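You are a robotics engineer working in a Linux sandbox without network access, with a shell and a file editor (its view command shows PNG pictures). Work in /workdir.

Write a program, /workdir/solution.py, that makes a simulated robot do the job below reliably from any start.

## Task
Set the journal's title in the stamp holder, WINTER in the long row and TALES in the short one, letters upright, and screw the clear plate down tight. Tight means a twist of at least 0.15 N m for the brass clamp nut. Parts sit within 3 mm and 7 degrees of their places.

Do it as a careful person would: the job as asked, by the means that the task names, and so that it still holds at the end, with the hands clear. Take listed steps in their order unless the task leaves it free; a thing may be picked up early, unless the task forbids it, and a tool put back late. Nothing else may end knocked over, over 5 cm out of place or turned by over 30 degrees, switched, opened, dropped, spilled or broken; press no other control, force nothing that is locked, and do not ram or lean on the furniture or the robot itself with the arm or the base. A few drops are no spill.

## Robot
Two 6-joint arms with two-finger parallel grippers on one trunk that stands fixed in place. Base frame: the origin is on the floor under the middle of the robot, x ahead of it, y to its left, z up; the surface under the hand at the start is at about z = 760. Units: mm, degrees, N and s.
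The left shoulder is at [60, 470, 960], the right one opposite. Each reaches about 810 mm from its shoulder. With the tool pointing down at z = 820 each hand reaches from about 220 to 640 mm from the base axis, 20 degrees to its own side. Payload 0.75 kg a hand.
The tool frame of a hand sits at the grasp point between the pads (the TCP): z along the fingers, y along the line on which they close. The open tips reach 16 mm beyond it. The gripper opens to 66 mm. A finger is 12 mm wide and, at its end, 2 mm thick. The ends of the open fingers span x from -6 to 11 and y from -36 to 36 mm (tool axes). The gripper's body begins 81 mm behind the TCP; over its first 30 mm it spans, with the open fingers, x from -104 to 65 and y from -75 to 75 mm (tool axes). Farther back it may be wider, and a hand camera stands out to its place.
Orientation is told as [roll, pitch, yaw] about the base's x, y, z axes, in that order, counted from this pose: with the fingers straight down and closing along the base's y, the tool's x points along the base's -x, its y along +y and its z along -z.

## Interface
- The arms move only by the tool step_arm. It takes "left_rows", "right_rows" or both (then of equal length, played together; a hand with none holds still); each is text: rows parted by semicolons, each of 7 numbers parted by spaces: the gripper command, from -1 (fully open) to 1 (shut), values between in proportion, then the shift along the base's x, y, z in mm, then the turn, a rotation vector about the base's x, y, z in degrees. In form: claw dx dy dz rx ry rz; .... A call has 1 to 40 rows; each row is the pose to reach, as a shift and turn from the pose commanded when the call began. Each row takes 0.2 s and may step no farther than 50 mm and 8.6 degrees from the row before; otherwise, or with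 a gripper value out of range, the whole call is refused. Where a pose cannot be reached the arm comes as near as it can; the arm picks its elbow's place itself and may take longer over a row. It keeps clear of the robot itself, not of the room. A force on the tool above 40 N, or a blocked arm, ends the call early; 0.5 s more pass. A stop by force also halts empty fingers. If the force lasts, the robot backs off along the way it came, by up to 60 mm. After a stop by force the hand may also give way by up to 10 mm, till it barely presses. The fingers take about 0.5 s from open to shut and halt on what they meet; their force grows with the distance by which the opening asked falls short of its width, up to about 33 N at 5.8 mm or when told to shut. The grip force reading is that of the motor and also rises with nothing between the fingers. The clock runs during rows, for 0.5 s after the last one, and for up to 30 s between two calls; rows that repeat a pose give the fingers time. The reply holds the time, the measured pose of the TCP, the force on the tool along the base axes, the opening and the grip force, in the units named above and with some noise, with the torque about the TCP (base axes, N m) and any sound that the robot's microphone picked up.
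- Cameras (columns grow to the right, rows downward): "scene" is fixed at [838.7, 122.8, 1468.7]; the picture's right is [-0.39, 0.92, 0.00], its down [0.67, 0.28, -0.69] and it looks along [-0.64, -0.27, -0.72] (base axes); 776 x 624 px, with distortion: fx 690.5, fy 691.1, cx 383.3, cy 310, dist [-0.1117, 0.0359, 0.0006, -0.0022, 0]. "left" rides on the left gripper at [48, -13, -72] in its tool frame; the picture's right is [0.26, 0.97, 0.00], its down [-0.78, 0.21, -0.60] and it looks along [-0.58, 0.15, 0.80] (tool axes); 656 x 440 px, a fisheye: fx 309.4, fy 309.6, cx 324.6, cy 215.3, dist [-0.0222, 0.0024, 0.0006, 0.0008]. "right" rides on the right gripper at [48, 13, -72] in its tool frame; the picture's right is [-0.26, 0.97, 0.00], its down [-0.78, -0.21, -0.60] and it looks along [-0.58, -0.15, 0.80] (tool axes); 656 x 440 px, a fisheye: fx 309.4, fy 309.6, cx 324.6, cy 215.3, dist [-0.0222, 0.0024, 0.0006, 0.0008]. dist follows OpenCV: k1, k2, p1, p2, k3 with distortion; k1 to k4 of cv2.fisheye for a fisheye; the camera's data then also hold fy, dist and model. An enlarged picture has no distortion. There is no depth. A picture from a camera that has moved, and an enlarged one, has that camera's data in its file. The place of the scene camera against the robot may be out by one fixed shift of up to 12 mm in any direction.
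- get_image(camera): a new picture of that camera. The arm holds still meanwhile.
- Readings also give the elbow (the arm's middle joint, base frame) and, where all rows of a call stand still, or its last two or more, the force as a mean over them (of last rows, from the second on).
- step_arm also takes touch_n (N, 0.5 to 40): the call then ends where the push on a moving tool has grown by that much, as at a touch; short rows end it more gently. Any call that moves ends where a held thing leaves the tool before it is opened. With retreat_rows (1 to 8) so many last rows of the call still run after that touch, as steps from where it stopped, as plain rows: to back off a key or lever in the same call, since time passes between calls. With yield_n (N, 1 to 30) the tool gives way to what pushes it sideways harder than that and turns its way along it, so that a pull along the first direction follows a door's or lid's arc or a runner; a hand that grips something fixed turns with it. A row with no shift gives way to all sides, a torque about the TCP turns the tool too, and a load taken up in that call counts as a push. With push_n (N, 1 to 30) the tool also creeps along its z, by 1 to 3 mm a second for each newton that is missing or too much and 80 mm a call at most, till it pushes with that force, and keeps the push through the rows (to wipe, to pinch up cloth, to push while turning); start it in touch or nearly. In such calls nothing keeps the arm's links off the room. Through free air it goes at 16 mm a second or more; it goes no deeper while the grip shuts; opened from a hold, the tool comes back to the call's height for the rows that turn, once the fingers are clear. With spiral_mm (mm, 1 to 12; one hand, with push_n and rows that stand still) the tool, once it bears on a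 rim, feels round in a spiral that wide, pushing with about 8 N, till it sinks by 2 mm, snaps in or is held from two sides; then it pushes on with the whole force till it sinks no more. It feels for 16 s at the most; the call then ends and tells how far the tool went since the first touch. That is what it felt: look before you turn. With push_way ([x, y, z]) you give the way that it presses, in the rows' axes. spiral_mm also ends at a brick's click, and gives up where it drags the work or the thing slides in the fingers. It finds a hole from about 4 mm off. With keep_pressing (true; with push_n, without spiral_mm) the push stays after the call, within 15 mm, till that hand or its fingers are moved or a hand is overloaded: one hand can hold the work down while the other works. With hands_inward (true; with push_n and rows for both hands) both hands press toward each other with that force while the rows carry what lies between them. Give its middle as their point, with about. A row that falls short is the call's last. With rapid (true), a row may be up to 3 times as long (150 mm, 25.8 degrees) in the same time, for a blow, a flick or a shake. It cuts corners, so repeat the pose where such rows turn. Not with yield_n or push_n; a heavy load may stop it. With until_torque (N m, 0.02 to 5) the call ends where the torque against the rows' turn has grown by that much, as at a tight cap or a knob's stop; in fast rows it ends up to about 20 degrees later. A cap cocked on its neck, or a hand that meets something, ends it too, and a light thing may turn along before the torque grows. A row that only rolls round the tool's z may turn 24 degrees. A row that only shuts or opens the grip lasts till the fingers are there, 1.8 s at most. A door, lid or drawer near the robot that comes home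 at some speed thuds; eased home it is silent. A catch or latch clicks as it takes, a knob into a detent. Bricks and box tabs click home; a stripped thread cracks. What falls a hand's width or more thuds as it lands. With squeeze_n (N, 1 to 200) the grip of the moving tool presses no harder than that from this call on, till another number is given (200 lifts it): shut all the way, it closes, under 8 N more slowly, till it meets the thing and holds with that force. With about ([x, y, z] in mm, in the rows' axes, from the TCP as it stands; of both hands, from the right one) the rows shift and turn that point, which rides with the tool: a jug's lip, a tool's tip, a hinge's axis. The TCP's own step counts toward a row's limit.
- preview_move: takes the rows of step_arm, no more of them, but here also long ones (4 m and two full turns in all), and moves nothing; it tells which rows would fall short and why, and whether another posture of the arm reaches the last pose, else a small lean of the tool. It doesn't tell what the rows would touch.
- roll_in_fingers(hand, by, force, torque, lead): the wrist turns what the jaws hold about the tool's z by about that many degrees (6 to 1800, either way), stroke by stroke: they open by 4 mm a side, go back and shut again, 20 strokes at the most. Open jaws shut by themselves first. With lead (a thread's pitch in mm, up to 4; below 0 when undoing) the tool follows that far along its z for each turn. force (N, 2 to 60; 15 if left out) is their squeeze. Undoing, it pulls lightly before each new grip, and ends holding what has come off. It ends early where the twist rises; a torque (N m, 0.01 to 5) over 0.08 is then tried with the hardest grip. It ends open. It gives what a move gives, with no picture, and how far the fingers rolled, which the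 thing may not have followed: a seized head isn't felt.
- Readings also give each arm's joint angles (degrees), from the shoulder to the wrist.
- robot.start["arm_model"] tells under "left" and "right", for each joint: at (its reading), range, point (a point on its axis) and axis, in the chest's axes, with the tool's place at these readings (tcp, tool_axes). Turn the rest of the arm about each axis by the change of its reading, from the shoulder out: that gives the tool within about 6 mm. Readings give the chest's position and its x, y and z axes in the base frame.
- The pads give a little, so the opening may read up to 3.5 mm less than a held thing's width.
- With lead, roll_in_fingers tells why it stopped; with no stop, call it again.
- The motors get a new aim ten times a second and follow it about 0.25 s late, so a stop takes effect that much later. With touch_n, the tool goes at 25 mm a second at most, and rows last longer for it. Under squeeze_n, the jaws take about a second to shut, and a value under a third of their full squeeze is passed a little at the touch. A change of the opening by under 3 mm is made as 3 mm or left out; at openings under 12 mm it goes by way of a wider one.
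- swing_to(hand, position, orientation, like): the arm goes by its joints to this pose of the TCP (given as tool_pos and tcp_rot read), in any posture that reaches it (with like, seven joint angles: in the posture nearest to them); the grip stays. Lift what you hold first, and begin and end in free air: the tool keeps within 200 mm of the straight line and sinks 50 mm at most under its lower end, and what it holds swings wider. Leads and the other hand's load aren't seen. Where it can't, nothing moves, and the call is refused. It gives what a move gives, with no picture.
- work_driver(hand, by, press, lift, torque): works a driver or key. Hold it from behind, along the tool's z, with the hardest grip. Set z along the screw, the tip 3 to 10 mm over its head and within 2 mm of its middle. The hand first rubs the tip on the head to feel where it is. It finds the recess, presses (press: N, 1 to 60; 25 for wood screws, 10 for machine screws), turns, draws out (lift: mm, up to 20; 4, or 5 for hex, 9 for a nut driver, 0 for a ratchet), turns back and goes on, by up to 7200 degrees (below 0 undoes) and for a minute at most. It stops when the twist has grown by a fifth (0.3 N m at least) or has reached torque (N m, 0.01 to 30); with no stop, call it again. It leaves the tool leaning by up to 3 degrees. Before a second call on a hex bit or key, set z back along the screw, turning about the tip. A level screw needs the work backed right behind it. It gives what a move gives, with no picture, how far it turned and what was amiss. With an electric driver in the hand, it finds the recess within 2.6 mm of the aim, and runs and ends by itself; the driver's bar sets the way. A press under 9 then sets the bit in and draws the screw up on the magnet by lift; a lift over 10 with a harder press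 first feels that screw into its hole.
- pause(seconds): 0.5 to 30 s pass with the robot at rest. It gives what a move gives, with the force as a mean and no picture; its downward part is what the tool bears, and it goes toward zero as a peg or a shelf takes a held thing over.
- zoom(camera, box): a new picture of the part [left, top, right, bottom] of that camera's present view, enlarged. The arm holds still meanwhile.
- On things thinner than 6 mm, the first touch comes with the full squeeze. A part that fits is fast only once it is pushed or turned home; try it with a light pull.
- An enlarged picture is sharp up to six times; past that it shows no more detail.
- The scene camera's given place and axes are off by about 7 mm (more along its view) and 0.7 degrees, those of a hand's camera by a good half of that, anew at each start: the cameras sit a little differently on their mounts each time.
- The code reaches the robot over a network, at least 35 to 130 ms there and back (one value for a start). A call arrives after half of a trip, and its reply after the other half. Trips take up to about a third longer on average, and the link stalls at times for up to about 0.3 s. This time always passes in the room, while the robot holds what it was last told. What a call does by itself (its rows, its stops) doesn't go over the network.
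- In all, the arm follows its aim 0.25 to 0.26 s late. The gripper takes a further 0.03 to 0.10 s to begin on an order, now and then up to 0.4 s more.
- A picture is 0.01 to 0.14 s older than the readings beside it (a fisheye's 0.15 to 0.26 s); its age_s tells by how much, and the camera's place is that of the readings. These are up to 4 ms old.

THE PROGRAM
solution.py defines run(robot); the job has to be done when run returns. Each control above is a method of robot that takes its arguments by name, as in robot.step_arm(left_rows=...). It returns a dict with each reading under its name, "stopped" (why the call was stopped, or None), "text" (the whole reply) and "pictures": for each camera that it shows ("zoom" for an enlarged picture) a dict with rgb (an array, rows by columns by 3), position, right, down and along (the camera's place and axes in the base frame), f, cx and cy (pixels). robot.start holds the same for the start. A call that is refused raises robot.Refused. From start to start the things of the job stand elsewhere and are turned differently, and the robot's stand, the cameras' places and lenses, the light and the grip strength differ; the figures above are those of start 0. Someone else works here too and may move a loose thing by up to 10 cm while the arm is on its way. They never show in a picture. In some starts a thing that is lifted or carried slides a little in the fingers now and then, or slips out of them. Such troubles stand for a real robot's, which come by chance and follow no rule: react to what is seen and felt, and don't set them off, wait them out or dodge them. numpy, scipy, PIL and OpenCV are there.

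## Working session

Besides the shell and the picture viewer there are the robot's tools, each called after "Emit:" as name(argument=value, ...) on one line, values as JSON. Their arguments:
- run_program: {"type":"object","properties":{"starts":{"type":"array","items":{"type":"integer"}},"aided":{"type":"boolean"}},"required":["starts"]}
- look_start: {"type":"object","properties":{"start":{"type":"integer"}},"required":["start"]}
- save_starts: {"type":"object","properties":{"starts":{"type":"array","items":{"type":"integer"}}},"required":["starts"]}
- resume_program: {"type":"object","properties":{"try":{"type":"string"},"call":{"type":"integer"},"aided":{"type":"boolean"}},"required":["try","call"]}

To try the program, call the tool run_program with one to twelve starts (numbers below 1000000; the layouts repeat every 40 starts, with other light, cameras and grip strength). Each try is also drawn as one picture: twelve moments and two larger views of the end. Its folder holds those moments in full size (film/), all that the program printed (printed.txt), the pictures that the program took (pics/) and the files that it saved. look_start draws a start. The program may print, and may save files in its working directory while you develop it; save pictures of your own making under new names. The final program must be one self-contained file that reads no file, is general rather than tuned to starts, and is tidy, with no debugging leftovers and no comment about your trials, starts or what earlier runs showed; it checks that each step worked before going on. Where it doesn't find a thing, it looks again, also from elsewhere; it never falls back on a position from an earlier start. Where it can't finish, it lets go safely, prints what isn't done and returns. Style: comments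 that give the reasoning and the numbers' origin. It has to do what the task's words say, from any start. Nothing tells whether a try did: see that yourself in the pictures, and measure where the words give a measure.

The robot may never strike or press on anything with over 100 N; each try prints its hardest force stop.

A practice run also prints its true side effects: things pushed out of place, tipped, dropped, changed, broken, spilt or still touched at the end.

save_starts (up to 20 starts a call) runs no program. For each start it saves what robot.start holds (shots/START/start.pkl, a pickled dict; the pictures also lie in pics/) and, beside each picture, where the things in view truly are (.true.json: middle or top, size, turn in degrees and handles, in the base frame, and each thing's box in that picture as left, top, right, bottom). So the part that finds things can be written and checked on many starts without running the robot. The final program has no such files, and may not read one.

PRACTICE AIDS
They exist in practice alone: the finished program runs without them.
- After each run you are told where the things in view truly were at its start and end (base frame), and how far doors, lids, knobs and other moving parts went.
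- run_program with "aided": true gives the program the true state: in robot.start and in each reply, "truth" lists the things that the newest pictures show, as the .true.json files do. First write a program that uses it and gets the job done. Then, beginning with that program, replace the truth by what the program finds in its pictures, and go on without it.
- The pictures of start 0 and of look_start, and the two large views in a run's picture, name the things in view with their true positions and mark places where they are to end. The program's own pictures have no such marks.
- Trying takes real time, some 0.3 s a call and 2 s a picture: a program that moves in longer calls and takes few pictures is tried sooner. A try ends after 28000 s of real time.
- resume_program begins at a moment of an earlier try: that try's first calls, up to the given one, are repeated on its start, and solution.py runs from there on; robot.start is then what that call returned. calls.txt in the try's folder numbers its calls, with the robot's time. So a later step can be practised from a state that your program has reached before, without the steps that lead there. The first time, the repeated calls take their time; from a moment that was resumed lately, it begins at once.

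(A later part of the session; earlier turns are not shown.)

```bash
cd /workdir; cat src/d_arm.py src/a_base.py
```

```text
# ---------------------------------------------------------------- the arms

# Links, from robot.start["arm_model"]: the upper arm has a crank at the elbow.
UPPER_ARM, CRANK, FOREARM, HAND = 300.0, 59.55, 300.0, 199.8
# Joint ranges kept to: inside the model's, and clear of the stretched elbow
# and the straight wrist, where small moves of the tool need large ones.
JOINT_LOW = np.array([-150, -80, 24, -110, 22, -166])
JOINT_HIGH = np.array([150, 65, 165, 110, 120, 166])
# A soft joint rests DROOP beyond its command and trails it by FRICTION either way.
# The second rows count per unit of load (mm that the hand sinks per degree of
# the joint). All fitted to some 200 free moves, which then end within about 1 mm.
DROOP = np.array([[0, -0.31, 0.36, 0, 0, 0], [0, 0.18, 0, 0.26, 0.32, 0]])
FRICTION = np.array([[0.1, 0.07, 0.44, 0.1, 0.18, 0.14], [0, 0.09, 0, 0, 0, 0]])
UPRIGHT_REACH = 570.0               # from the shoulder, with the elbow still bent by 48 degrees
FINE_JOINTS = [1, 3, 4, 5]
FINGERS_DOWN = np.diag([-1.0, 1.0, -1.0])
# The hand cameras in their tool frames, from the task.
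MOUNTS = {"left": pose((48, -13, -72), turn((-31.2, -24.01, 72.45))),
          "right": pose((48, 13, -72), turn((-25.7, -33.38, 100.78)))}
# Parts of the hand picture to enlarge: 56 degrees wide ahead of the fingers,
# 40 degrees wide round their tips, and between them to the end of a held plate.
WIDE, CLOSE, BEHIND = [198, 10, 458, 270], [228, 50, 428, 250], [198, 140, 458, 400]
WIDE_OPEN = 66.0
# The fingers toe in, so they hold with their tips, whose middle is at PINCH.
PINCH = np.array([3.4, 0, 16.2])
# At this height of the TCP a hanging stamp clears the studs by 15 mm.
CRUISE = TABLE + 126


def overhead(tool):
    return raised(tool, max(0, CRUISE - tool[2, 3]))


def finger_hulls(width):
    """Convex parts of both fingers in the tool frame, measured on silhouettes."""
    blade = np.vstack([corners((-1.54, 8.41), (-0.07, 1.67), [16.2]),
                       corners((-30, 21.1), (8.9, 33.9), [-52])])
    root = corners((-30, 19), (12, 70), (-30, -52))
    return [(part + (0, width / 2, 0)) * (1, side, 1) for part in (blade, root) for side in (1, -1)]


def filled(part, spacing):
    """Points all through a body with eight corners."""
    cell = part.reshape(2, 2, 2, 3)
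    for axis in range(3):
        count = int(length(np.diff(cell, axis=axis)).max() / spacing) + 2
        cell = np.linspace(cell.take(0, axis), cell.take(1, axis), count, axis=axis)
    return cell.reshape(-1, 3)


@functools.cache
def hand_points(opening):
    """The fingers, their carriages, the camera and (as the task gives it) the gripper's body."""
    behind = [corners((-30, 20), (-75, 75), (-52, -81)), corners((25, 68), (-35, 35), (-59, -81)),
              corners((-104, 65), (-75, 75), (-81, -111))]
    return np.vstack([filled(part, 6) for part in finger_hulls(opening)[:2]]
                     + [filled(part, 10) for part in finger_hulls(opening)[2:] + behind])


def meets_stand(tool):
    """The arms stand on a slab; preview_move keeps the hand 180 mm ahead or 870 mm high."""
    x, _, z = at(tool, hand_points(WIDE_OPEN)).T
    return np.any((x < 185) & (z < 872))


class Arm:
    """One arm. Poses are true ones: the calibration is applied both ways."""

    def __init__(self, robot, side):
        self.robot, self.side = robot, side
        self.shoulder = np.add(robot.start["chest position"],
                               robot.start["arm_model"][side]["point"][1]).round()
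        self.errors, self.mount = np.zeros((3, 6)), MOUNTS[side]
        self.opening, self.cast, self.trim = WIDE_OPEN, np.zeros(5), np.zeros(6)
        self.aim, self.command, self.drift = None, None, 0
        self.read(robot.start)

    def forward(self, joints):
        waist = about(2, joints[0])
        forearm = waist @ about(1, joints[1] + joints[2])
        hand = forearm @ about(2, joints[3]) @ about(1, joints[4]) @ about(2, joints[5])
        elbow = self.shoulder + waist @ about(1, joints[1]) @ (CRANK, 0, UPPER_ARM)
        return pose(elbow + FOREARM * forearm[:, 2] + HAND * hand[:, 2], hand)

    def solve(self, tool):
        """Joint angles for a tool pose, with the elbow up and the wrist unflipped."""
        wrist = tool[:3, 3] - HAND * tool[:3, 2] - self.shoulder
        span, upper = length(wrist), np.hypot(CRANK, UPPER_ARM)
        waist, lean = angle_of(wrist[1], wrist[0]), angle_of(length(wrist[:2]), wrist[2])
        shoulder = (lean - angle_of(CRANK, UPPER_ARM)
                    - arc_of((upper ** 2 + span ** 2 - FOREARM ** 2) / (2 * upper * span)))
        forearm = lean + arc_of((FOREARM ** 2 + span ** 2 - upper ** 2) / (2 * FOREARM * span))
        hand = (about(2, waist) @ about(1, forearm)).T @ tool[:3, :3]
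        return np.array([waist, shoulder, forearm - shoulder, angle_of(hand[1, 2], hand[0, 2]),
                         arc_of(hand[2, 2]), angle_of(hand[2, 1], -hand[2, 0])])

    def misreading(self, joints):
        """A joint's true angle less its reading: an offset and a wave of two per turn."""
        phase = np.radians(2 * joints)
        return self.errors[0] + self.errors[1] * np.sin(phase) + self.errors[2] * np.cos(phase)

    def tool_at(self, joints):
        return self.forward(joints + self.misreading(joints))

    def joints_for(self, tool):
        joints = self.solve(tool)
        return joints - self.misreading(joints - self.errors[0])

    def reaches(self, tool):
        """Whether a pose can be reached from above."""
        return all(np.all((JOINT_LOW < joints) & (joints < JOINT_HIGH))
                   for joints in map(self.joints_for, (overhead(tool), tool))) and not meets_stand(tool)

    def stretch(self, tool):
        """Degrees by which the elbow is straighter than 58, from where on moves scatter more."""
        return max(0, 58 - self.joints_for(tool)[2])

    def read(self, reply):
        rotation = Rotation.from_euler("xyz", reply[self.side + "_tcp_rot"], degrees=True)
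        self.joints = self.solve(pose(reply[self.side + "_tool_pos"],
                                      rotation.as_matrix() @ FINGERS_DOWN))
        self.width = reply[self.side + "_gripper_width"]
        self.reply = reply

    @property
    def tool(self):
        return self.tool_at(self.joints)

    @property
    def torque(self):
        """The twist on the tool, in N m. The last joint is a spring of 0.147 N m a degree (fitted
        to the torque readings), and its lag tells the twist with a third of their scatter."""
        return 0.147 * (self.command[5] - self.joints[5])

    def levers(self, joints, point):
        """How far a point of the tool goes per degree of each joint."""
        return np.array([at(self.forward(joints + step), point) for step in np.eye(6)]) \
            - at(self.forward(joints), point)

    def command_for(self, joints, sense):
        """The command under which joints that move in that sense (or 0) get there."""
        load = -self.levers(joints, (-10, 0, -120))[:, 2]
        return joints - DROOP[0] - DROOP[1] * load + sense * (FRICTION[0] + FRICTION[1] * load)

    def anchor(self):
        """Rows count from the last command, so make that known with an absolute move."""
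        self.aim, self.trim = raised(self.tool, 2), np.zeros(6)
        self.swing(self.command_for(self.joints_for(self.aim), 0))

    def swing(self, command):
        tool, self.command = self.forward(command), command
        angles = Rotation.from_matrix(tool[:3, :3] @ FINGERS_DOWN).as_euler("xyz", degrees=True)
        self.read(self.robot.swing_to(hand=self.side, position=tool[:3, 3].tolist(),
                                      orientation=angles.tolist(),
                                      like=list(self.reply[self.side + "_joint angles"])))
        self.drift = 0

    def send(self, commands):
        """Plays joint commands as rows of step_arm."""
        for first in range(0, len(commands), 40):
            batch, origin = commands[first:first + 40], self.forward(self.command)
            rows = [np.r_[1 - 2 * self.opening / WIDE_OPEN, tool[:3, 3] - origin[:3, 3],
                          turn_of(tool[:3, :3] @ origin[:3, :3].T)]
                    for tool in map(self.forward, batch)]
            text = ";".join(" ".join(f"{value:.3f}" for value in row) for row in rows)
            self.read(self.robot.step_arm(**{self.side + "_rows": text}))
            self.command, self.drift = batch[-1], self.drift + 0.012
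            reason = self.reply["stopped"] or next((key for key in self.reply if "out of reach" in key), None)
            if reason:
                self.anchor()
                raise Trouble(f"the {self.side} arm did not get there: {reason}")

    def line(self, start, goal, step):
        """Poses along a straight line. The hand turns as the joints would turn it,
        which keeps the twist joint inside its range."""
        a, b = self.solve(start), self.solve(goal)
        hands = [self.forward(a + (b - a) * t)[:3, :3] for t in np.linspace(0, 1, 7)]
        swing = sum(length(turn_of(p.T @ q)) for p, q in zip(hands, hands[1:]))
        count = int(max(length(goal[:3, 3] - start[:3, 3]) / step, swing / 5.5)) + 1
        return [pose(start[:3, 3] + (goal[:3, 3] - start[:3, 3]) * t,
                     self.forward(a + (b - a) * t)[:3, :3]) for t in np.arange(1, count + 1) / count]

    def glide(self, *legs):
        """Follows legs (pose, mm per row), leading each moving joint by its friction.

        The lead is taken off at the end, or the joints would creep on.
        """
        commands, last, sense = [], self.joints_for(self.aim) + self.trim, np.zeros(6)
        for goal, step in legs:
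            for tool in self.line(self.aim, goal, step):
                joints = self.joints_for(tool) + self.trim
                moving = abs(joints - last) > 0.06
                sense, last = np.where(moving, np.sign(joints - last), sense), np.where(moving, joints, last)
                commands.append(self.command_for(joints, sense))
            self.aim = goal
        self.send(commands + [commands[-1], self.command_for(joints, 0)])

    def travel(self, goal):
        """Up, across and down to a pose, above everything on the table."""
        self.trim = np.zeros(6)
        self.glide((overhead(self.aim), 12), (overhead(goal), 28), (goal, 12))
        self.renew_command()

    def renew_command(self):
        """The robot's idea of the last command creeps away from ours with every call."""
        if self.drift > 0.12:
            self.swing(self.command)

    def park(self):
        self.travel(pose((300, 0.77 * self.shoulder[1], TABLE + 200), FINGERS_DOWN))

    def settle(self, goal, point=PINCH, tolerance=0.9, yaw_tolerance=1.0):
        """Comes down to a pose in free air, again and again till a point of the tool is there.

        What it misses by is trimmed off the shoulder and the wrist, whose steps are
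        finer than the waist's. The trim stays for the way further down.
        """
        for attempt in range(6):
            self.glide((raised(goal, 9), 8), (goal, 4))
            # The height scatters most and matters least, so it is trimmed by half only.
            miss = (at(goal, point) - at(self.tool, point)) * (1, 1, 0.5)
            yaw = turn_of(goal[:3, :3] @ self.tool[:3, :3].T)[2]
            yaws = [turn_of(self.forward(self.joints + step)[:3, :3] @ self.forward(self.joints)[:3, :3].T)[2]
                    for step in np.eye(6)]
            effects = np.c_[self.levers(self.joints, point), yaws][FINE_JOINTS]
            self.trim[FINE_JOINTS] += 0.6 * np.clip(np.linalg.solve(effects.T, np.r_[miss, yaw]), -0.8, 0.8)
            if length(miss[:2]) < tolerance and abs(miss[2]) < 2 and abs(yaw) < yaw_tolerance:
                return
        if length(miss) > 5:
            raise Trouble(f"the {self.side} hand stays {length(miss):.0f} mm off its place")

    def lower(self, goal, step=4.0):
        """Straight down to a pose, or till something is met; returns the height left.

        Friction hides light touches from the force reading, but the arm is a spring of
        1.5 N a mm, and in free air it sticks for 6 mm at most: staying further behind
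        its aim means a touch, of some 10 N. Stretched out it is softer and sticks longer.
        """
        sticking = 6.5 + 0.12 * self.stretch(goal)
        while (left := self.tool[2, 3] - goal[2, 3]) > 1.5:
            behind = self.tool[2, 3] - self.aim[2, 3]
            if behind > sticking:
                self.aim = raised(self.aim, behind - 0.5)
                self.send([self.command_for(self.joints_for(self.aim) + self.trim, 0)])
                break
            down = np.clip(min(step, sticking + 1.5 - behind), 2, max(left, 2))
            self.glide((raised(goal, left - behind - down), 4.1))
        return left

    def stir(self, radius):
        """Bears down with some 5 N and goes round, so that a part caught on an edge slips in."""
        middle = raised(self.aim, -3.5)
        self.glide(*[(pose(radius * side) @ middle, 4) for side in CIRCLE[np.arange(0, 60, 6) % 36]], (middle, 4))

    def twist(self, angle, step):
        """Turns the last joint alone to that angle, by so many degrees a row."""
        start, self.aim = self.command, self.aim @ flat(0, 0, 0, angle - self.command[5])
        self.send(np.linspace(start, np.r_[start[:5], angle], int(abs(angle - start[5]) / step) + 2)[1:])

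    def roll(self, angle):
        """Turns the hand about its pinch, and forward by the thread's lead, as a nut goes."""
        pinch = self.aim @ pose(PINCH)
        self.glide(*[(pinch @ flat(0, 0, LEAD * part / 360, part) @ pose(-PINCH), 4)
                     for part in np.linspace(0, angle, int(angle / 16) + 2)[1:]])

    def grip(self, opening):
        """Sets the fingers' gap; 0 shuts them with full force."""
        self.opening = opening
        self.send([self.command] * 3)

    def look(self, box=WIDE):
        # A picture is up to 0.26 s old, so the arm must have been still for longer.
        self.read(self.robot.pause(seconds=0.5))
        return View(self.robot.zoom(camera=self.side, box=box)["pictures"]["zoom"], self)

    def vantages(self, point, distance, headings, tilts=(-15, 0, -30, 15)):
        """Reachable tool poses that have a point in the middle of the WIDE view.

        At no tilt the fingers point down and the view slants by 23 degrees toward
        the heading; a negative tilt makes it steeper.
        """
        sight = at(self.mount, distance * np.array([0, -0.24, 0.97]))
        for tilt, heading in itertools.product(tilts, headings):
            rotation = about(2, heading) @ about(1, -tilt) @ FINGERS_DOWN
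            tool = pose(point - rotation @ sight, rotation)
            if self.reaches(tool):
                yield tool


# ---------------------------------------------------------------- calibration

def table_features(view):
    """SIFT features of the table's pattern: their lines of sight and descriptors."""
    step = 0.5
    grid = level_grid(view.on_level(np.array([[328, 328]]), TABLE)[0], 190, step, TABLE)
    light = view.values(LIGHT, grid)
    pattern = np.clip(128 + 600 * (light / (cv2.GaussianBlur(light, (0, 0), 12) + 1) - 1), 0, 255)
    usable = view.shows(grid) & (length(grid - view.eye) < 340) & (view.values(WARM, grid) < 0.5)
    keys, descriptors = cv2.SIFT_create(900, contrastThreshold=0.008).detectAndCompute(
        pattern.astype(np.uint8), cv2.erode(usable.astype(np.uint8), disc(8)))
    points = grid[0, 0] + step * np.array([(*key.pt, 0) for key in keys]).reshape(-1, 3)
    return points, view.rays(view.pixels(points)), descriptors


def table_matches(views):
    """Per pair of views, the lines of sight to the same spots of the table."""
    features, matches = [table_features(view) for view in views], []
    for i, j in itertools.combinations(range(len(views)), 2):
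        (points_i, rays_i, looks_i), (points_j, rays_j, looks_j) = features[i], features[j]
        # Uncalibrated views disagree by up to 45 mm, less than the pattern's repeat.
        near = length(points_i[:, None] - points_j) < 45
        if near.sum() < 50:
            continue
        pairs = np.array([(found[0].queryIdx, found[0].trainIdx) for found in
                          cv2.BFMatcher().knnMatch(looks_i, looks_j, 2, near.astype(np.uint8))
                          if len(found) == 2 and found[0].distance < 0.75 * found[1].distance])
        if len(pairs) < 8:
            continue
        a, b = points_i[pairs[:, 0], :2].copy(), points_j[pairs[:, 1], :2].copy()
        _, agree = cv2.estimateAffine2D(a, b, ransacReprojThreshold=1.2)
        if agree is not None and agree.sum() >= 8:
            pairs = pairs[agree[:, 0] > 0][:60]
            matches.append((i, j, rays_i[pairs[:, 0]], rays_j[pairs[:, 1]]))
    return matches


def find_fingers(arm, views):
    """Shifts the camera's mount till the fingers' outline lies on that in the views."""
    def model(view, frame):
        edges = np.vstack([outline(view, frame, blade, LIGHT, -1, 1.0)
                           for blade in finger_hulls(view.width)[:2]])
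        return edges[edges[:, 2] > -10]

    for view in views:
        view.place(np.eye(4))
        view.hidden[:] = 0
    fingers, share, _ = fit(views, np.eye(4), model, (4, 4, 7, 0.01, 0.01, 0.01), (9, 5, 2, 1, 0.5))
    if share > 0.5:
        arm.mount = inverse(fingers) @ arm.mount
    for view in views:
        view.place()
    return share


def table_colour(views):
    """The table's channels in one camera: it is the brighter half of what is seen."""
    values = np.hstack([[channel[::8, ::8].ravel() for channel in view.channels] for view in views])
    return np.median(values[:, values[LIGHT] > np.median(values[LIGHT])], 1)


def calibrate(arms, views):
    """Fits the joints' errors and the cameras' turn so that all views agree on the table.

    Returns the median disagreement that is left.
    """
    for arm in arms:
        own = [view for view in views if view.arm is arm]
        find_fingers(arm, own)
        arm.cast = table_colour(own)
    mounts, matches = [arm.mount for arm in arms], table_matches(views)
    # Expected sizes of the offsets, the waves and the mount's turn, as measured.
    spread = np.r_[1.2, 0.5, 0.5, 3, 1.5, 3, [0.3] * 12, [0.4] * 3]

    def disagreement(values):
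        for arm, mount, errors in zip(arms, mounts, values.reshape(len(arms), -1) * spread):
            arm.errors = errors[:18].reshape(3, 6)
            arm.mount = pose(PINCH, turn(errors[18:])) @ pose(-PINCH) @ mount
        cameras = [view.arm.tool_at(view.joints) @ view.arm.mount for view in views]
        return np.vstack([meet_level(cameras[i], a, TABLE) - meet_level(cameras[j], b, TABLE)
                          for i, j, a, b in matches])[:, :2]

    def misfit(values, scale):
        # Wrong matches count for little, but the expected sizes count in full: they
        # alone tell an offset of the twist joint from a turn of the camera.
        misses = disagreement(values).ravel() / scale
        return np.r_[np.sign(misses) * np.sqrt(np.log1p(misses ** 2)), 0.7 * values]

    values = np.zeros(len(arms) * len(spread))
    for scale in (6, 1.5, 0.4):
        values = least_squares(misfit, values, args=(scale,), max_nfev=12).x
    left = np.median(length(disagreement(values)))
    for view in views:
        view.place()
    return left
"""Set WINTER / TALES in the stamp holder and screw the clear plate down.

The arms' readings are out by several degrees, so both arms first calibrate
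themselves on pictures of the table. From then on everything is measured with
the hand cameras, right before it is touched. Lengths are in mm, angles in
degrees, and a pose is a 4 x 4 matrix in the base frame.
"""
import contextlib
import copy
import functools
import itertools

import cv2
import numpy as np
from scipy.optimize import least_squares
from scipy.spatial.transform import Rotation

TABLE = 760.0                       # height of the table, from the task


class Trouble(Exception):
    """A step did not work out; the message says what was seen or felt."""


# ---------------------------------------------------------------- geometry

def turn(vector):
    return Rotation.from_rotvec(np.radians(vector)).as_matrix()


def turn_of(rotation):
    return np.degrees(Rotation.from_matrix(rotation).as_rotvec())


def about(axis, angle):
    """Rotation about the x (0), y (1) or z (2) axis."""
    i, j = (axis + 1) % 3, (axis + 2) % 3
    rotation = np.eye(3)
    rotation[i, i] = rotation[j, j] = np.cos(np.radians(angle))
    rotation[j, i] = np.sin(np.radians(angle))
    rotation[i, j] = -rotation[j, i]
    return rotation


def pose(position=(0, 0, 0), rotation=np.eye(3)):
    matrix = np.eye(4)
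    matrix[:3, :3], matrix[:3, 3] = rotation, position
    return matrix


def flat(x, y, z, yaw):
    return pose((x, y, z), about(2, yaw))


def raised(frame, height):
    return pose((0, 0, height)) @ frame


def inverse(frame):
    return pose(-frame[:3, :3].T @ frame[:3, 3], frame[:3, :3].T)


def at(frame, points):
    return np.asarray(points, float) @ frame[:3, :3].T + frame[:3, 3]


def length(vector):
    return np.linalg.norm(vector, axis=-1)


def unit(vector):
    return vector / (length(vector)[..., None] + 1e-12)


def angle_of(y, x):
    return np.degrees(np.arctan2(y, x))


def arc_of(cosine):
    return np.degrees(np.arccos(np.clip(cosine, -1, 1)))


def yaw_of(frame):
    return angle_of(frame[1, 0], frame[0, 0])


def wrapped(angle, period=360):
    return (angle + period / 2) % period - period / 2


def apart(a, b):
    """Distance of two poses, as seen from above."""
    return length(a[:2, 3] - b[:2, 3])


def corners(xs, ys, zs):
    return np.array(list(itertools.product(xs, ys, zs)), float)
```

```bash
cd /workdir; cat src/e_plan.py src/c2_holder.py src/c3_parts.py; cat dev/h.py dev/full.py dev/e2.py dev/res.py dev/t_n.py
```

```text
# ---------------------------------------------------------------- planning

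class Obstacles:
    """Bodies taken as upright boxes that stand on the table.

    A pose that clears them can be reached from straight above.
    """

    def __init__(self, bodies):
        boxes = [cv2.minAreaRect(body[:, :2].astype(np.float32)) for body in bodies]
        self.boxes = [(flat(*middle, body[:, 2].max(), yaw), np.divide(size, 2))
                      for body, (middle, size, yaw) in zip(bodies, boxes)]

    def gaps(self, points):
        gaps = np.full(len(points), 99.0)
        for frame, half in self.boxes:
            x, y, z = ((points - frame[:3, 3]) @ frame[:3, :3]).T
            gaps = np.minimum(gaps, np.maximum(np.maximum(abs(x) - half[0], abs(y) - half[1]), z))
        return gaps

    def clearance(self, tool, opening):
        points = at(tool, hand_points(opening))
        points = points[points[:, 2] < TABLE + STUD_TOP + 15]
        return min(self.gaps(points).min(initial=99), points[:, 2].min(initial=9999) - TABLE)


class Grasp:
    """How a hand holds a thing: the tool's pose in the thing's frame, and the width held."""

    def __init__(self, tool, width):
        self.tool, self.width, self.opening = tool, width, min(width + 9, WIDE_OPEN)


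def pinches(depth, width, sides, leans, above=np.eye(3)):
    """Grasps that far under a thing's top, with the hand turned and leaning about the closing line."""
    return [Grasp(pose((0, 0, -depth), above @ about(2, side) @ about(1, lean) @ FINGERS_DOWN) @ pose(-PINCH), width)
            for side in sides for lean in leans]


# A stamp is pinched 13 mm under its top, so the tips end 11 mm over the holder's rails.
# Only a grip on its front and back leaves room for its neighbours in the row. Leaning
# adds reach, and at 45 degrees the same grip serves a lying and a standing stamp.
# One that lies close to something is taken near its foot, or by its ends.
SIDES, LEVEL = (0, 180, 90, 270), (75, 90, 105, -75, -90, -105)
POCKET_GRASPS = pinches(13, 14, (0, 180), (0, -15, 15, 30))
RAISING_GRASPS = pinches(13, 14, SIDES, [45])
STAMP_GRASPS = (pinches(13, 14, SIDES, (0, -15, 15, -30, 30, 60, 120, -120) + LEVEL) + RAISING_GRASPS
                + pinches(29, 14, SIDES, LEVEL) + pinches(21, 42, (90, 270), (0, -15, 15, -30, 30), about(1, -90)))
PLATE_DEPTH, NUT_DEPTH, STUD_DEPTH = 9.0, 9.5, 12.0
PLATE_GRASPS = pinches(PLATE_DEPTH, 54, (0, 180), (0, 15, -15, 30, -30))
NUT_GRASP, = pinches(NUT_DEPTH, 23.5, [0], [0])
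STUD_GRASPS = pinches(STUD_DEPTH, 6, range(0, 360, 30), (15, -15, 30, -30))
STROKE = 320.0                      # the last joint's sweep
TIGHT = 0.15                        # N m, from the task


def effort(arm, grasp, frame, obstacles):
    """How awkward a grasp is with the thing at that pose; infinite if it can't be done."""
    tool = frame @ grasp.tool
    lean = arc_of(-tool[2, 2])
    if lean > 47 or not arm.reaches(tool):
        return np.inf
    room = obstacles.clearance(tool, grasp.opening)
    if room < 3:
        return np.inf
    return 0.2 * lean + 1.5 * max(0, 9 - room) + 0.5 * arm.stretch(tool) + 0.1 * grasp.width


def cheapest(options):
    """The least costly of some (cost, ...) tuples, or None if none is possible."""
    best = min(options, key=lambda option: option[0], default=(np.inf,))
    return best if best[0] < np.inf else None


class Planner:
    """Chooses the next move of one stamp, as (cost, arm, grasp, goal pose).

    Only the right arm reaches the holder, and only with the stamp upright and held by
    its front and back. Other stamps go there by way of free spots on the table.
    """

    def __init__(self, arms, obstacles, table):
        self.arms, self.obstacles, self.table = arms, obstacles, table

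    def rests(self, upright):
        """Poses on free table, at the spots that are least out of reach for both arms."""
        points, room = self.table
        points = points[np.minimum(room, self.obstacles.gaps(points)) > (26 if upright else 36)]
        # Nearer than 266 mm the robot's stand is in the way of a turned hand.
        awkward = (np.max([length(points - arm.shoulder) for arm in self.arms], 0)
                   + 3 * np.maximum(0, 266 - points[:, 0]))
        spots = []
        for point in points[np.argsort(awkward)]:
            if len(spots) < 50 and all(length(point - spot) > 30 for spot in spots):
                spots.append(point)
        return [flat(x, y, TABLE + 42, yaw) if upright else lying(x, y, TABLE + 7, yaw)
                for x, y, _ in spots for yaw in range(0, 360, 30)]

    def move(self, frame, goals, onward=lambda goal: 0):
        """The best move from a pose to one of some goals; onward(goal) is the cost from there."""
        later = functools.cache(lambda index: onward(goals[index]))
        starts = [(effort(arm, grasp, frame, self.obstacles), arm, grasp)
                  for arm in self.arms for grasp in STAMP_GRASPS]
        best = (np.inf,)
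        for cost, arm, grasp in sorted(starts, key=lambda start: start[0]):
            for index, goal in enumerate(goals):
                # Of equally good goals the first is taken.
                total = cost + 0.01 * index
                if total < best[0]:
                    total += effort(arm, grasp, goal, self.obstacles)
                if total < best[0] and total + later(index) < best[0]:
                    best = total + later(index), arm, grasp, goal
        return cheapest([best])

    def last_move(self, goal):
        """A function that gives the best single move from any pose to that goal."""
        arm = self.arms[1]
        ends = [(effort(arm, grasp, goal, self.obstacles), grasp) for grasp in POCKET_GRASPS]
        return lambda frame: cheapest((cost + effort(arm, grasp, frame, self.obstacles), arm, grasp, goal)
                                      for cost, grasp in ends if cost < np.inf)

    def to_pocket(self, frame, pocket):
        return self.last_move(pocket)(frame)

    def toward_pocket(self, frame, pocket):
        last = self.last_move(pocket)
        return self.move(frame, self.rests(True), lambda rest: (last(rest) or [np.inf])[0])

    def stand_up(self, frame):
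        def taking(rest):
            # Its letter is yet to be read, so either pair of sides may be the one to hold.
            return np.mean([min(30, *(effort(self.arms[1], grasp, rest @ flat(0, 0, 0, yaw), self.obstacles)
                                      for grasp in POCKET_GRASPS)) for yaw in (0, 90)])

        def standing_up(rest):
            return min(effort(arm, grasp, rest, self.obstacles) + 5 * (arm is self.arms[0])
                       for arm in self.arms for grasp in RAISING_GRASPS)

        return self.move(frame, self.rests(True), taking) or self.move(frame, self.rests(False), standing_up)
# ---------------------------------------------------------------- the holder

# The holder's frame lies on the table under its middle, x in reading direction and
# y toward the long row, at the back. All sizes are measured on its pictures.
PITCH, ROW, POCKET = 17.1, 18.0, 7.3       # pocket spacing, rows' offset, half a pocket
FLOOR, RAILS, STUD_TOP = 8.0, 26.0, 67.5
STUD_X = 75.0
TYPE_HIGH, PLATE_HIGH, NUT_HIGH = 50.0, 56.0, 70.0     # tops of the parts in their places
TITLE = [(letter, (index - (len(word) - 1) / 2) * PITCH, y)
         for word, y in (("WINTER", ROW), ("TALES", -ROW)) for index, letter in enumerate(word)]
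STUDS = [corners((x - 3, x + 3), (-3, 3), (6, STUD_TOP)) for x in (-STUD_X, STUD_X)]
HOLDER = [corners((-95, 95), (-45, 45), (0, 8)), corners((-62, 62), (-34, 34), (0, RAILS))] + STUDS


def holder_creases():
    """Edges of the chamfers round the pockets; the channel column numbers their kinds."""
    rows = []
    for kind, (y, z) in enumerate([(34, 24.5), (32.5, 26), (26.8, 26), (25.3, 24.5), (10.7, 24.5), (9.2, 26)]):
        for side in (0, 1):
            line = (-1) ** side * y
            rows.append(edge((-60, line, z), (60, line, z), (0, 1, 0), 2 * kind + side, 3))
    for kind, (x, z) in enumerate([(POCKET, 23.5), (-POCKET, 23.5), (8.5, 24.7), (-8.5, 24.7)]):
        for _, middle, y in TITLE:
            rows.append(edge((middle + x, y - 6, z), (middle + x, y + 6, z), (1, 0, 0), 12 + kind, 2))
    for kind, (x, z) in enumerate([(62, 23.5), (-62, 23.5), (60.8, 24.7), (-60.8, 24.7)]):
        for y in (ROW, -ROW):
            rows.append(edge((x, y - 6, z), (x, y + 6, z), (1, 0, 0), 16 + kind, 1))
    return np.vstack(rows)


CREASES = holder_creases()


def holder_pattern(x, y):
    """Dark pockets in a brown block on a grey base."""
    block, base = within(x, y, 62, 34), within(x, y, 95, 45)
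    pockets = sum(within(x - px, y - py, POCKET, POCKET) for _, px, py in TITLE)
    return -0.3 * base - 0.4 * block - 0.6 * pockets, 0.5 * block - 0.15 * base


def spot_holder(views, middle, half):
    grid, maps, _ = plan_view(views, middle, half, 2.0, TABLE + RAILS - 4)
    frame, score = best_match(grid, maps[:2], holder_pattern, 100, range(0, 360, 4))
    return raised(frame, 4 - RAILS), score


def holder_under(stamps):
    """The holder's pose if three or more of the stamps stand as in the title, else None."""
    best = []
    for stamp, (letter, x, y), yaw in itertools.product(stamps, TITLE, (0, 180)):
        if stamp.letter == letter:
            frame = stamp.frame @ flat(0, 0, 0, yaw) @ pose((-x, -y, -TYPE_HIGH))
            best = max(best, [((x, y, TYPE_HIGH), other.frame[:3, 3]) for letter, x, y in TITLE for other in stamps
                              if other.letter == letter and apart(frame @ pose((x, y, 0)), other.frame) < 7], key=len)
    if len(best) < 3:
        return None
    places, seen = np.array(best).swapaxes(0, 1)
    (x, y, _), (u, v, _) = (places - places.mean(0)).T, (seen - seen.mean(0)).T
    return flat(*seen.mean(0)[:2], TABLE + TYPE_HIGH, angle_of(x @ v - y @ u, x @ u + y @ v)) @ pose(-places.mean(0))


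def is_covered(views, frame):
    """Whether the plate is on: the brown rail between the rows is 0.2 in RED, under the plate -0.05."""
    rail = at(frame, corners(range(-48, 49, 4), (-3, 0, 3), [RAILS]))[None]
    stamps = [at(frame, STAMP + (x, y, TYPE_HIGH)) for _, x, y in TITLE]
    reds = [(view.values(RED, rail) - view.arm.cast[RED])[sample(view.hidden | view.mask(stamps), view.pixels(rail), 1) == 0]
            for view in views]
    return np.median(np.concatenate(reds + [[1]])) < 0.05


def best_move(score, reach, heights):
    """The move (x, y, z, yaw) of up to reach mm that scores highest; z only if heights is set."""
    def best(move, *spans):
        return max((move + step for step in np.array(list(itertools.product(*spans)))), key=score)

    shifts, move = np.arange(-reach, reach + 0.1, 0.5), np.zeros(4)
    for _ in range(2):
        move = best(move, [0], shifts, [0], 0.7 * shifts)
        move = best(move, shifts, shifts, [0], [0])
    for step in (0.4, 0.4, 0.2, 0.2, 0.1, 0.1):
        near = np.array([-step, 0, step])
        move = best(move, near, near, 2 * near if heights else [0], near)
    return move


def fit_holder(views, frame, reach, title, covers):
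    """Refines the holder's pose by its creases and by the part of the title that is set.

    Returns the pose, or None if the holder is not there.
    """
    bodies = [at(frame, stud) for stud in STUDS] + [at(frame, STAMP + (x, y, TYPE_HIGH)) for _, x, y in title]
    crease_sights, label_sights, grid = [], [], LABEL_GRID[::2, ::2]
    for view in views:
        hidden = view.hidden | view.mask(covers)
        pixels, normals = project_edges(view, frame, CREASES)
        shown = sample(cv2.dilate(hidden | view.mask(bodies), disc(8)), pixels[None], 1)[0] == 0
        if shown.any():
            crease_sights.append((view, np.log(view.channels[LIGHT]), CREASES[shown], normals[shown]))
        for letter, x, y in title:
            points = grid + (x, y, TYPE_HIGH)
            if not sample(hidden, view.pixels(at(frame, points)), 1).any():
                label_sights.append((view, points, normalised(printed(letter, grid))))

    def contrast(moved):
        # Which side of a crease is brighter depends on the light, but is the same for
        # all creases of one kind. So slopes are summed by kind before their sign is dropped.
        total = 0
        for view, light, creases, normals in crease_sights:
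            pixels = view.pixels(at(moved, creases[:, :3]))
            after, before = sample(light, np.array([pixels + normals, pixels - normals]))
            total += abs(np.bincount(creases[:, 9].astype(int), np.clip(after - before, -0.15, 0.15))).sum()
        return total / max(sum(len(sight[2]) for sight in crease_sights), 1)

    def likeness(moved):
        return sum(pattern @ normalised(view.values(LIGHT, at(moved, points)))
                   for view, points, pattern in label_sights) / max(len(label_sights), 2)

    def score(move):
        return 10 * contrast(frame @ flat(*move)) + likeness(frame @ flat(*move))

    found = frame @ flat(*best_move(score, reach, len(views) > 1))
    NOTE("holder", contrast(found), likeness(found), len(label_sights), inverse(frame) @ found)
    # In place the contrast is about 0.1 and the likeness 0.9.
    return found if contrast(found) > 0.06 or likeness(found) > 0.7 else None
# ---------------------------------------------------------------- rack, plate and nuts

# Each has its frame in the middle of its top, x along its length. Sizes as measured.
RACK = corners((-88, 88), (-66, 66), (-16, 0))
PLATE = corners((-90, 90), (-27, 27), (-6, 0))
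CIRCLE = np.array([about(2, angle)[:, 0] for angle in range(0, 360, 10)])
NUT = np.vstack([11.7 * CIRCLE, 11.7 * CIRCLE - (0, 0, 14)])
LEAD = 1.0                          # the thread's pitch
NUT_EDGES = np.vstack([ring(4.3 * CIRCLE, 0, LIGHT, 1), ring(11.8 * CIRCLE - (0, 0, 1), 1, YELLOW, 3)])


def find_rack(views, stamps):
    """The wooden slab round which most stamps stand."""
    middle = np.median([frame[:3, 3] for frame in stamps], 0)
    grid, maps, _ = plan_view(views, middle, 180, 2.0, TABLE + 16)
    frame, _ = best_match(grid, [np.clip(maps[WARM], 0, 0.35)], lambda x, y: [within(x, y, 88, 66)],
                              104, range(0, 180, 3))
    frame, share, _ = fit(views, frame, lambda view, frame: outline(view, frame, RACK, WARM, step=3),
                          (4, 4, 0.1, 0.01, 0.01, 3), (5, 3, 1.5), [at(stamp, STAMP) for stamp in stamps])
    return frame if share > 0.5 else None


def plate_edges(view, frame):
    return outline(view, frame, PLATE, TINT, -1, 2)


def find_plate(views):
    """The plate, on the ribs of its board or flat on the table, by the step in tint round it."""
    def pattern(x, y):
        return np.gradient(cv2.GaussianBlur(np.float32(~within(x, y, 90, 27)), (0, 0), 0.8))

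    fits = []
    for height in (TABLE + 19, TABLE + 3):
        grid, maps, _ = plan_view(views, (400, -300), 330, 2.0, height)
        # Stronger steps count no more than the plate's own, of 0.03 a cell.
        slopes = np.clip(np.gradient(maps[RED]), -0.03, 0.03)
        frame, _ = best_match(grid, slopes, pattern, 96, range(0, 180, 2), cv2.TM_CCORR)
        fits.append(fit(views, raised(frame, 3), plate_edges, (4, 4, 4, 0.1, 0.1, 3), (5, 3, 1.5, 0.7)))
    frame, share, _ = max(fits, key=lambda result: result[1])
    return frame if share > 0.5 else None


def held_plate(view, expected):
    """The pose of the plate in the fingers, or None: against a glaring table it is not to be seen.

    Between the pads it can only slide in their plane and swing about their line.
    """
    def model(view, frame):
        return np.vstack([outline(view, frame, PLATE, channel, -1, 2) for channel in (TINT, LIGHT)])

    pinch = view.tool @ pose(PINCH)
    guesses = [pinch @ pose((x, 0, z), about(1, swing)) @ inverse(pinch) @ expected
               for x in (0, -6, 6, -12, 12) for z in (0, 4) for swing in (0, -5, 5, -10, 10)]
    frame, share, _ = max((fit([view], guess, model, (4, 0.7, 2, 0.5, 3, 0.7), (4, 2, 1, 0.7)) for guess in guesses),
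                          key=lambda result: result[2])
    NOTE("held plate", share, inverse(expected) @ frame)
    return frame if share > 0.6 else None


def nut_edges(view, frame):
    """The bore and the knurled rim of the top; the nut's side mirrors its surroundings."""
    return NUT_EDGES


def nuts_in(view):
    """The nuts in a view, as (None, pose, merit)."""
    found, scale = [], view.f / (view.eye[2] - TABLE)
    brass = cv2.GaussianBlur(view.channels[YELLOW], (0, 0), 0.7 * scale) > view.arm.cast[YELLOW] + 0.2
    for pixels in view.blobs(brass, 150 * scale ** 2):
        # The top's size tells roughly how far away it is: it measures 2.7 in truth.
        middle, size = ink_moments(view.on_level(pixels, TABLE + 16))
        for distance in (2.7 / size, 1):
            guess = pose(view.eye + (middle - view.eye) * distance)
            frame, share, count = fit([view], guess, nut_edges, (6, 6, 8, 0.1, 0.1, 0.1), (4, 2, 1, 0.6))
            if share > 0.55 and count > 35:
                # Its distance is uncertain, but it cannot be sunk into the table.
                nearer = min(1, (view.eye[2] - TABLE - 14) / (view.eye[2] - frame[2, 3]))
                found.append((None, pose(view.eye + (frame[:3, 3] - view.eye) * nearer), count))
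                break
    return found


def merged(sightings, spacing):
    """One (letter, pose) per thing: the best sighting, at the mean place of those near it."""
    things = []
    for letter, frame, _ in sorted(sightings, key=lambda sighting: -sighting[2]):
        if all(apart(frame, other) > spacing for _, other in things):
            places = [other[:3, 3] for name, other, _ in sightings if name == letter and apart(frame, other) < 6]
            things.append((letter, pose(np.mean(places, 0), frame[:3, :3])))
    return things


def open_table(views):
    """Points of the table, each with its distance from anything that is not bare table."""
    grid, maps, seen = plan_view(views, (400, -100), 300, 2.0, TABLE)
    light, warm, red = (cv2.medianBlur(values, 5) for values in maps)
    # Shadows take less than 1 off the light; the robot's own stand is darker.
    bare = seen & (light > -1) & (abs(warm) < 0.2) & (abs(red) < 0.12)
    room = 2.0 * cv2.distanceTransform(np.pad(np.uint8(bare), 1), cv2.DIST_L2, 5)[1:-1, 1:-1]
    return grid[::8, ::8].reshape(-1, 3), room[::8, ::8].ravel()
import pickle,traceback,time,sys
np.set_printoptions(precision=2,suppress=True,linewidth=200)
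D=dict(views=[],log=[],calls=[]);TAG=['']
def _who():
    f=sys._getframe(2);o=[]
    while f and len(o)<6:
        if f.f_code.co_filename==_who.__code__.co_filename and f.f_code.co_name not in('g','look','<listcomp>','<genexpr>','send','run','look_at'): o.append(f.f_code.co_name)
        f=f.f_back
    return o
class Proxy:
    def __init__(s,r,n=0): s.r=r;s.start=r.start;s.Refused=r.Refused;s.n=n
    def __getattr__(s,k):
        f=getattr(s.r,k)
        def g(**a):
            r=f(**a);s.n+=1
            if k=='zoom': s.pic=r['pictures']['zoom']
            D['calls'].append((s.n,k,{x:y for x,y in r.items() if x not in('pictures','text','truth')},r['text'] if k not in('step_arm','zoom','pause') or r.get('stopped') or len(r)>20 else '',r.get('truth') if k=='zoom' else None,_who(),{a_.side:a_.aim for a_ in ARMS},{a_.side:(a_.trim.copy(),a_.command) for a_ in ARMS}));return r
        return g
ARMS=[]
_look=Arm.look
def look(a,box=WIDE):
    v=_look(a,box);w=_who();D['views'].append(dict(f=v.f,cx=v.centre[0],cy=v.centre[1],side=a.side,joints=v.joints,width=v.width,tag=w[0] if w else '',extra=dict(call=a.robot.n,who=w)));return v
Arm.look=look
def log(*a): D['log'].append((ARMS[0].robot.n if ARMS else 0,)+a)
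NOTE=log
def save(arms):
    import resource;D['rss']=resource.getrusage(0).ru_maxrss/1e3;D['cpu']=time.process_time()
    D['cal']={a.side:(a.errors,a.mount) for a in arms};D['cast']={a.side:a.cast for a in arms};pickle.dump(D,open('log.pkl','wb'))
def _state(o): return {k:v for k,v in vars(o).items() if k not in('robot','arms','left','right','working','stamps','load')}
def snap(job,name):
    D.setdefault('snaps',{})[name]=copy.deepcopy(dict(n=job.left.robot.n,job=_state(job),arms=[_state(a) for a in job.arms],working=job.working and job.working.side,stamps=[vars(s) for s in job.stamps]))
def begin(robot,resume=None):
    """resume=(run folder, snap name)"""
    if resume:
        E=pickle.load(open(f'/workdir/runs/{resume[0]}/log.pkl','rb'));S=E['snaps'][resume[1]];D['start']=E['start']
        p=Proxy(robot,S['n']);p.start=E['start'];job=Job(p);vars(job).update(S['job'])
        for a,s in zip(job.arms,S['arms']): vars(a).update(s);a.read(robot.start);a.cast=np.r_[a.cast[:4],4*a.cast[2]]
        job.working={'left':job.left,'right':job.right,None:None}[S['working']];job.stamps=[]
        for s in S['stamps']: job.stamps.append(Stamp(None,None));vars(job.stamps[-1]).update(s)
    else:
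        D['start']={k:v for k,v in robot.start.items() if k!='pictures'};job=Job(Proxy(robot))
    ARMS[:]=job.arms;return job
_ms=Job.move_stamp
def move_stamp(job,stamp,arm,grasp,goal):
    snap(job,job.left.robot.n);log('move',stamp.letter,arm.side,stamp.frame,grasp.tool,goal);_ms(job,stamp,arm,grasp,goal);log('moved',stamp.letter,stamp.frame,goal)
Job.move_stamp=move_stamp
def _snapped(name):
    f=getattr(Job,name)
    def g(job,*a,**k):
        snap(job,job.left.robot.n);log('begin',name,*a,job.left.reply['time'],job.right.reply['time']);return f(job,*a,**k)
    setattr(Job,name,g)
for _n in('draw_holder','survey','lay_plate','fit_nut','screw','withdraw'): _snapped(_n)
_run,_Job=run,Job
def run(robot):
    global Job
    job=begin(robot);Job=lambda r:job
    try: _run(robot)
    except Exception: print(traceback.format_exc()[-700:])
    finally: save(job.arms)
RESUME=[('027_start115',845),('027_start108',1130)]
def go(job):
    job.screw(-75.0);job.screw(75.0)
    for x in (-75.0,75.0,-75.0):
        if job.screw(x)<35: break
_run,_Job=run,Job
def run(robot):
    global Job
    def dist(r):
        S=pickle.load(open(f'/workdir/runs/{r[0]}/log.pkl','rb'))['snaps'][r[1]]
        return abs(max(a['reply']['time'] for a in S['arms'])-robot.start['time'])
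    job=begin(robot,min(RESUME,key=dist))
    try: go(job)
    except Exception: print(traceback.format_exc()[-700:])
    finally: save(job.arms)
from lib import *
for run in sys.argv[1:]:
  for run in sorted(os.path.basename(x) for x in glob.glob(f'../runs/{run}')):
    D=P(run);o=f'{run} grip {max(c[2].get("right_finger_force",0) for c in D["calls"])}'
    for l in D['log']:
        if l[1]=='begin' and l[2]=='screw': o+=f'\n  {l[0]} screw {l[3]:.0f}:'
        if l[1]=='gap': o+=f' {l[2]:.1f}'
        if l[1]=='stroke' and (l[3]>.11 or l[5]>4.4): o+=f'[{l[2]:.0f}deg {l[3]:.2f} {l[5]:.1f}mm]'
        if l[1]=='trouble': o+=f' TROUBLE@{l[0]}'
    print('\n'.join(o.split('\n')[:9]))
```

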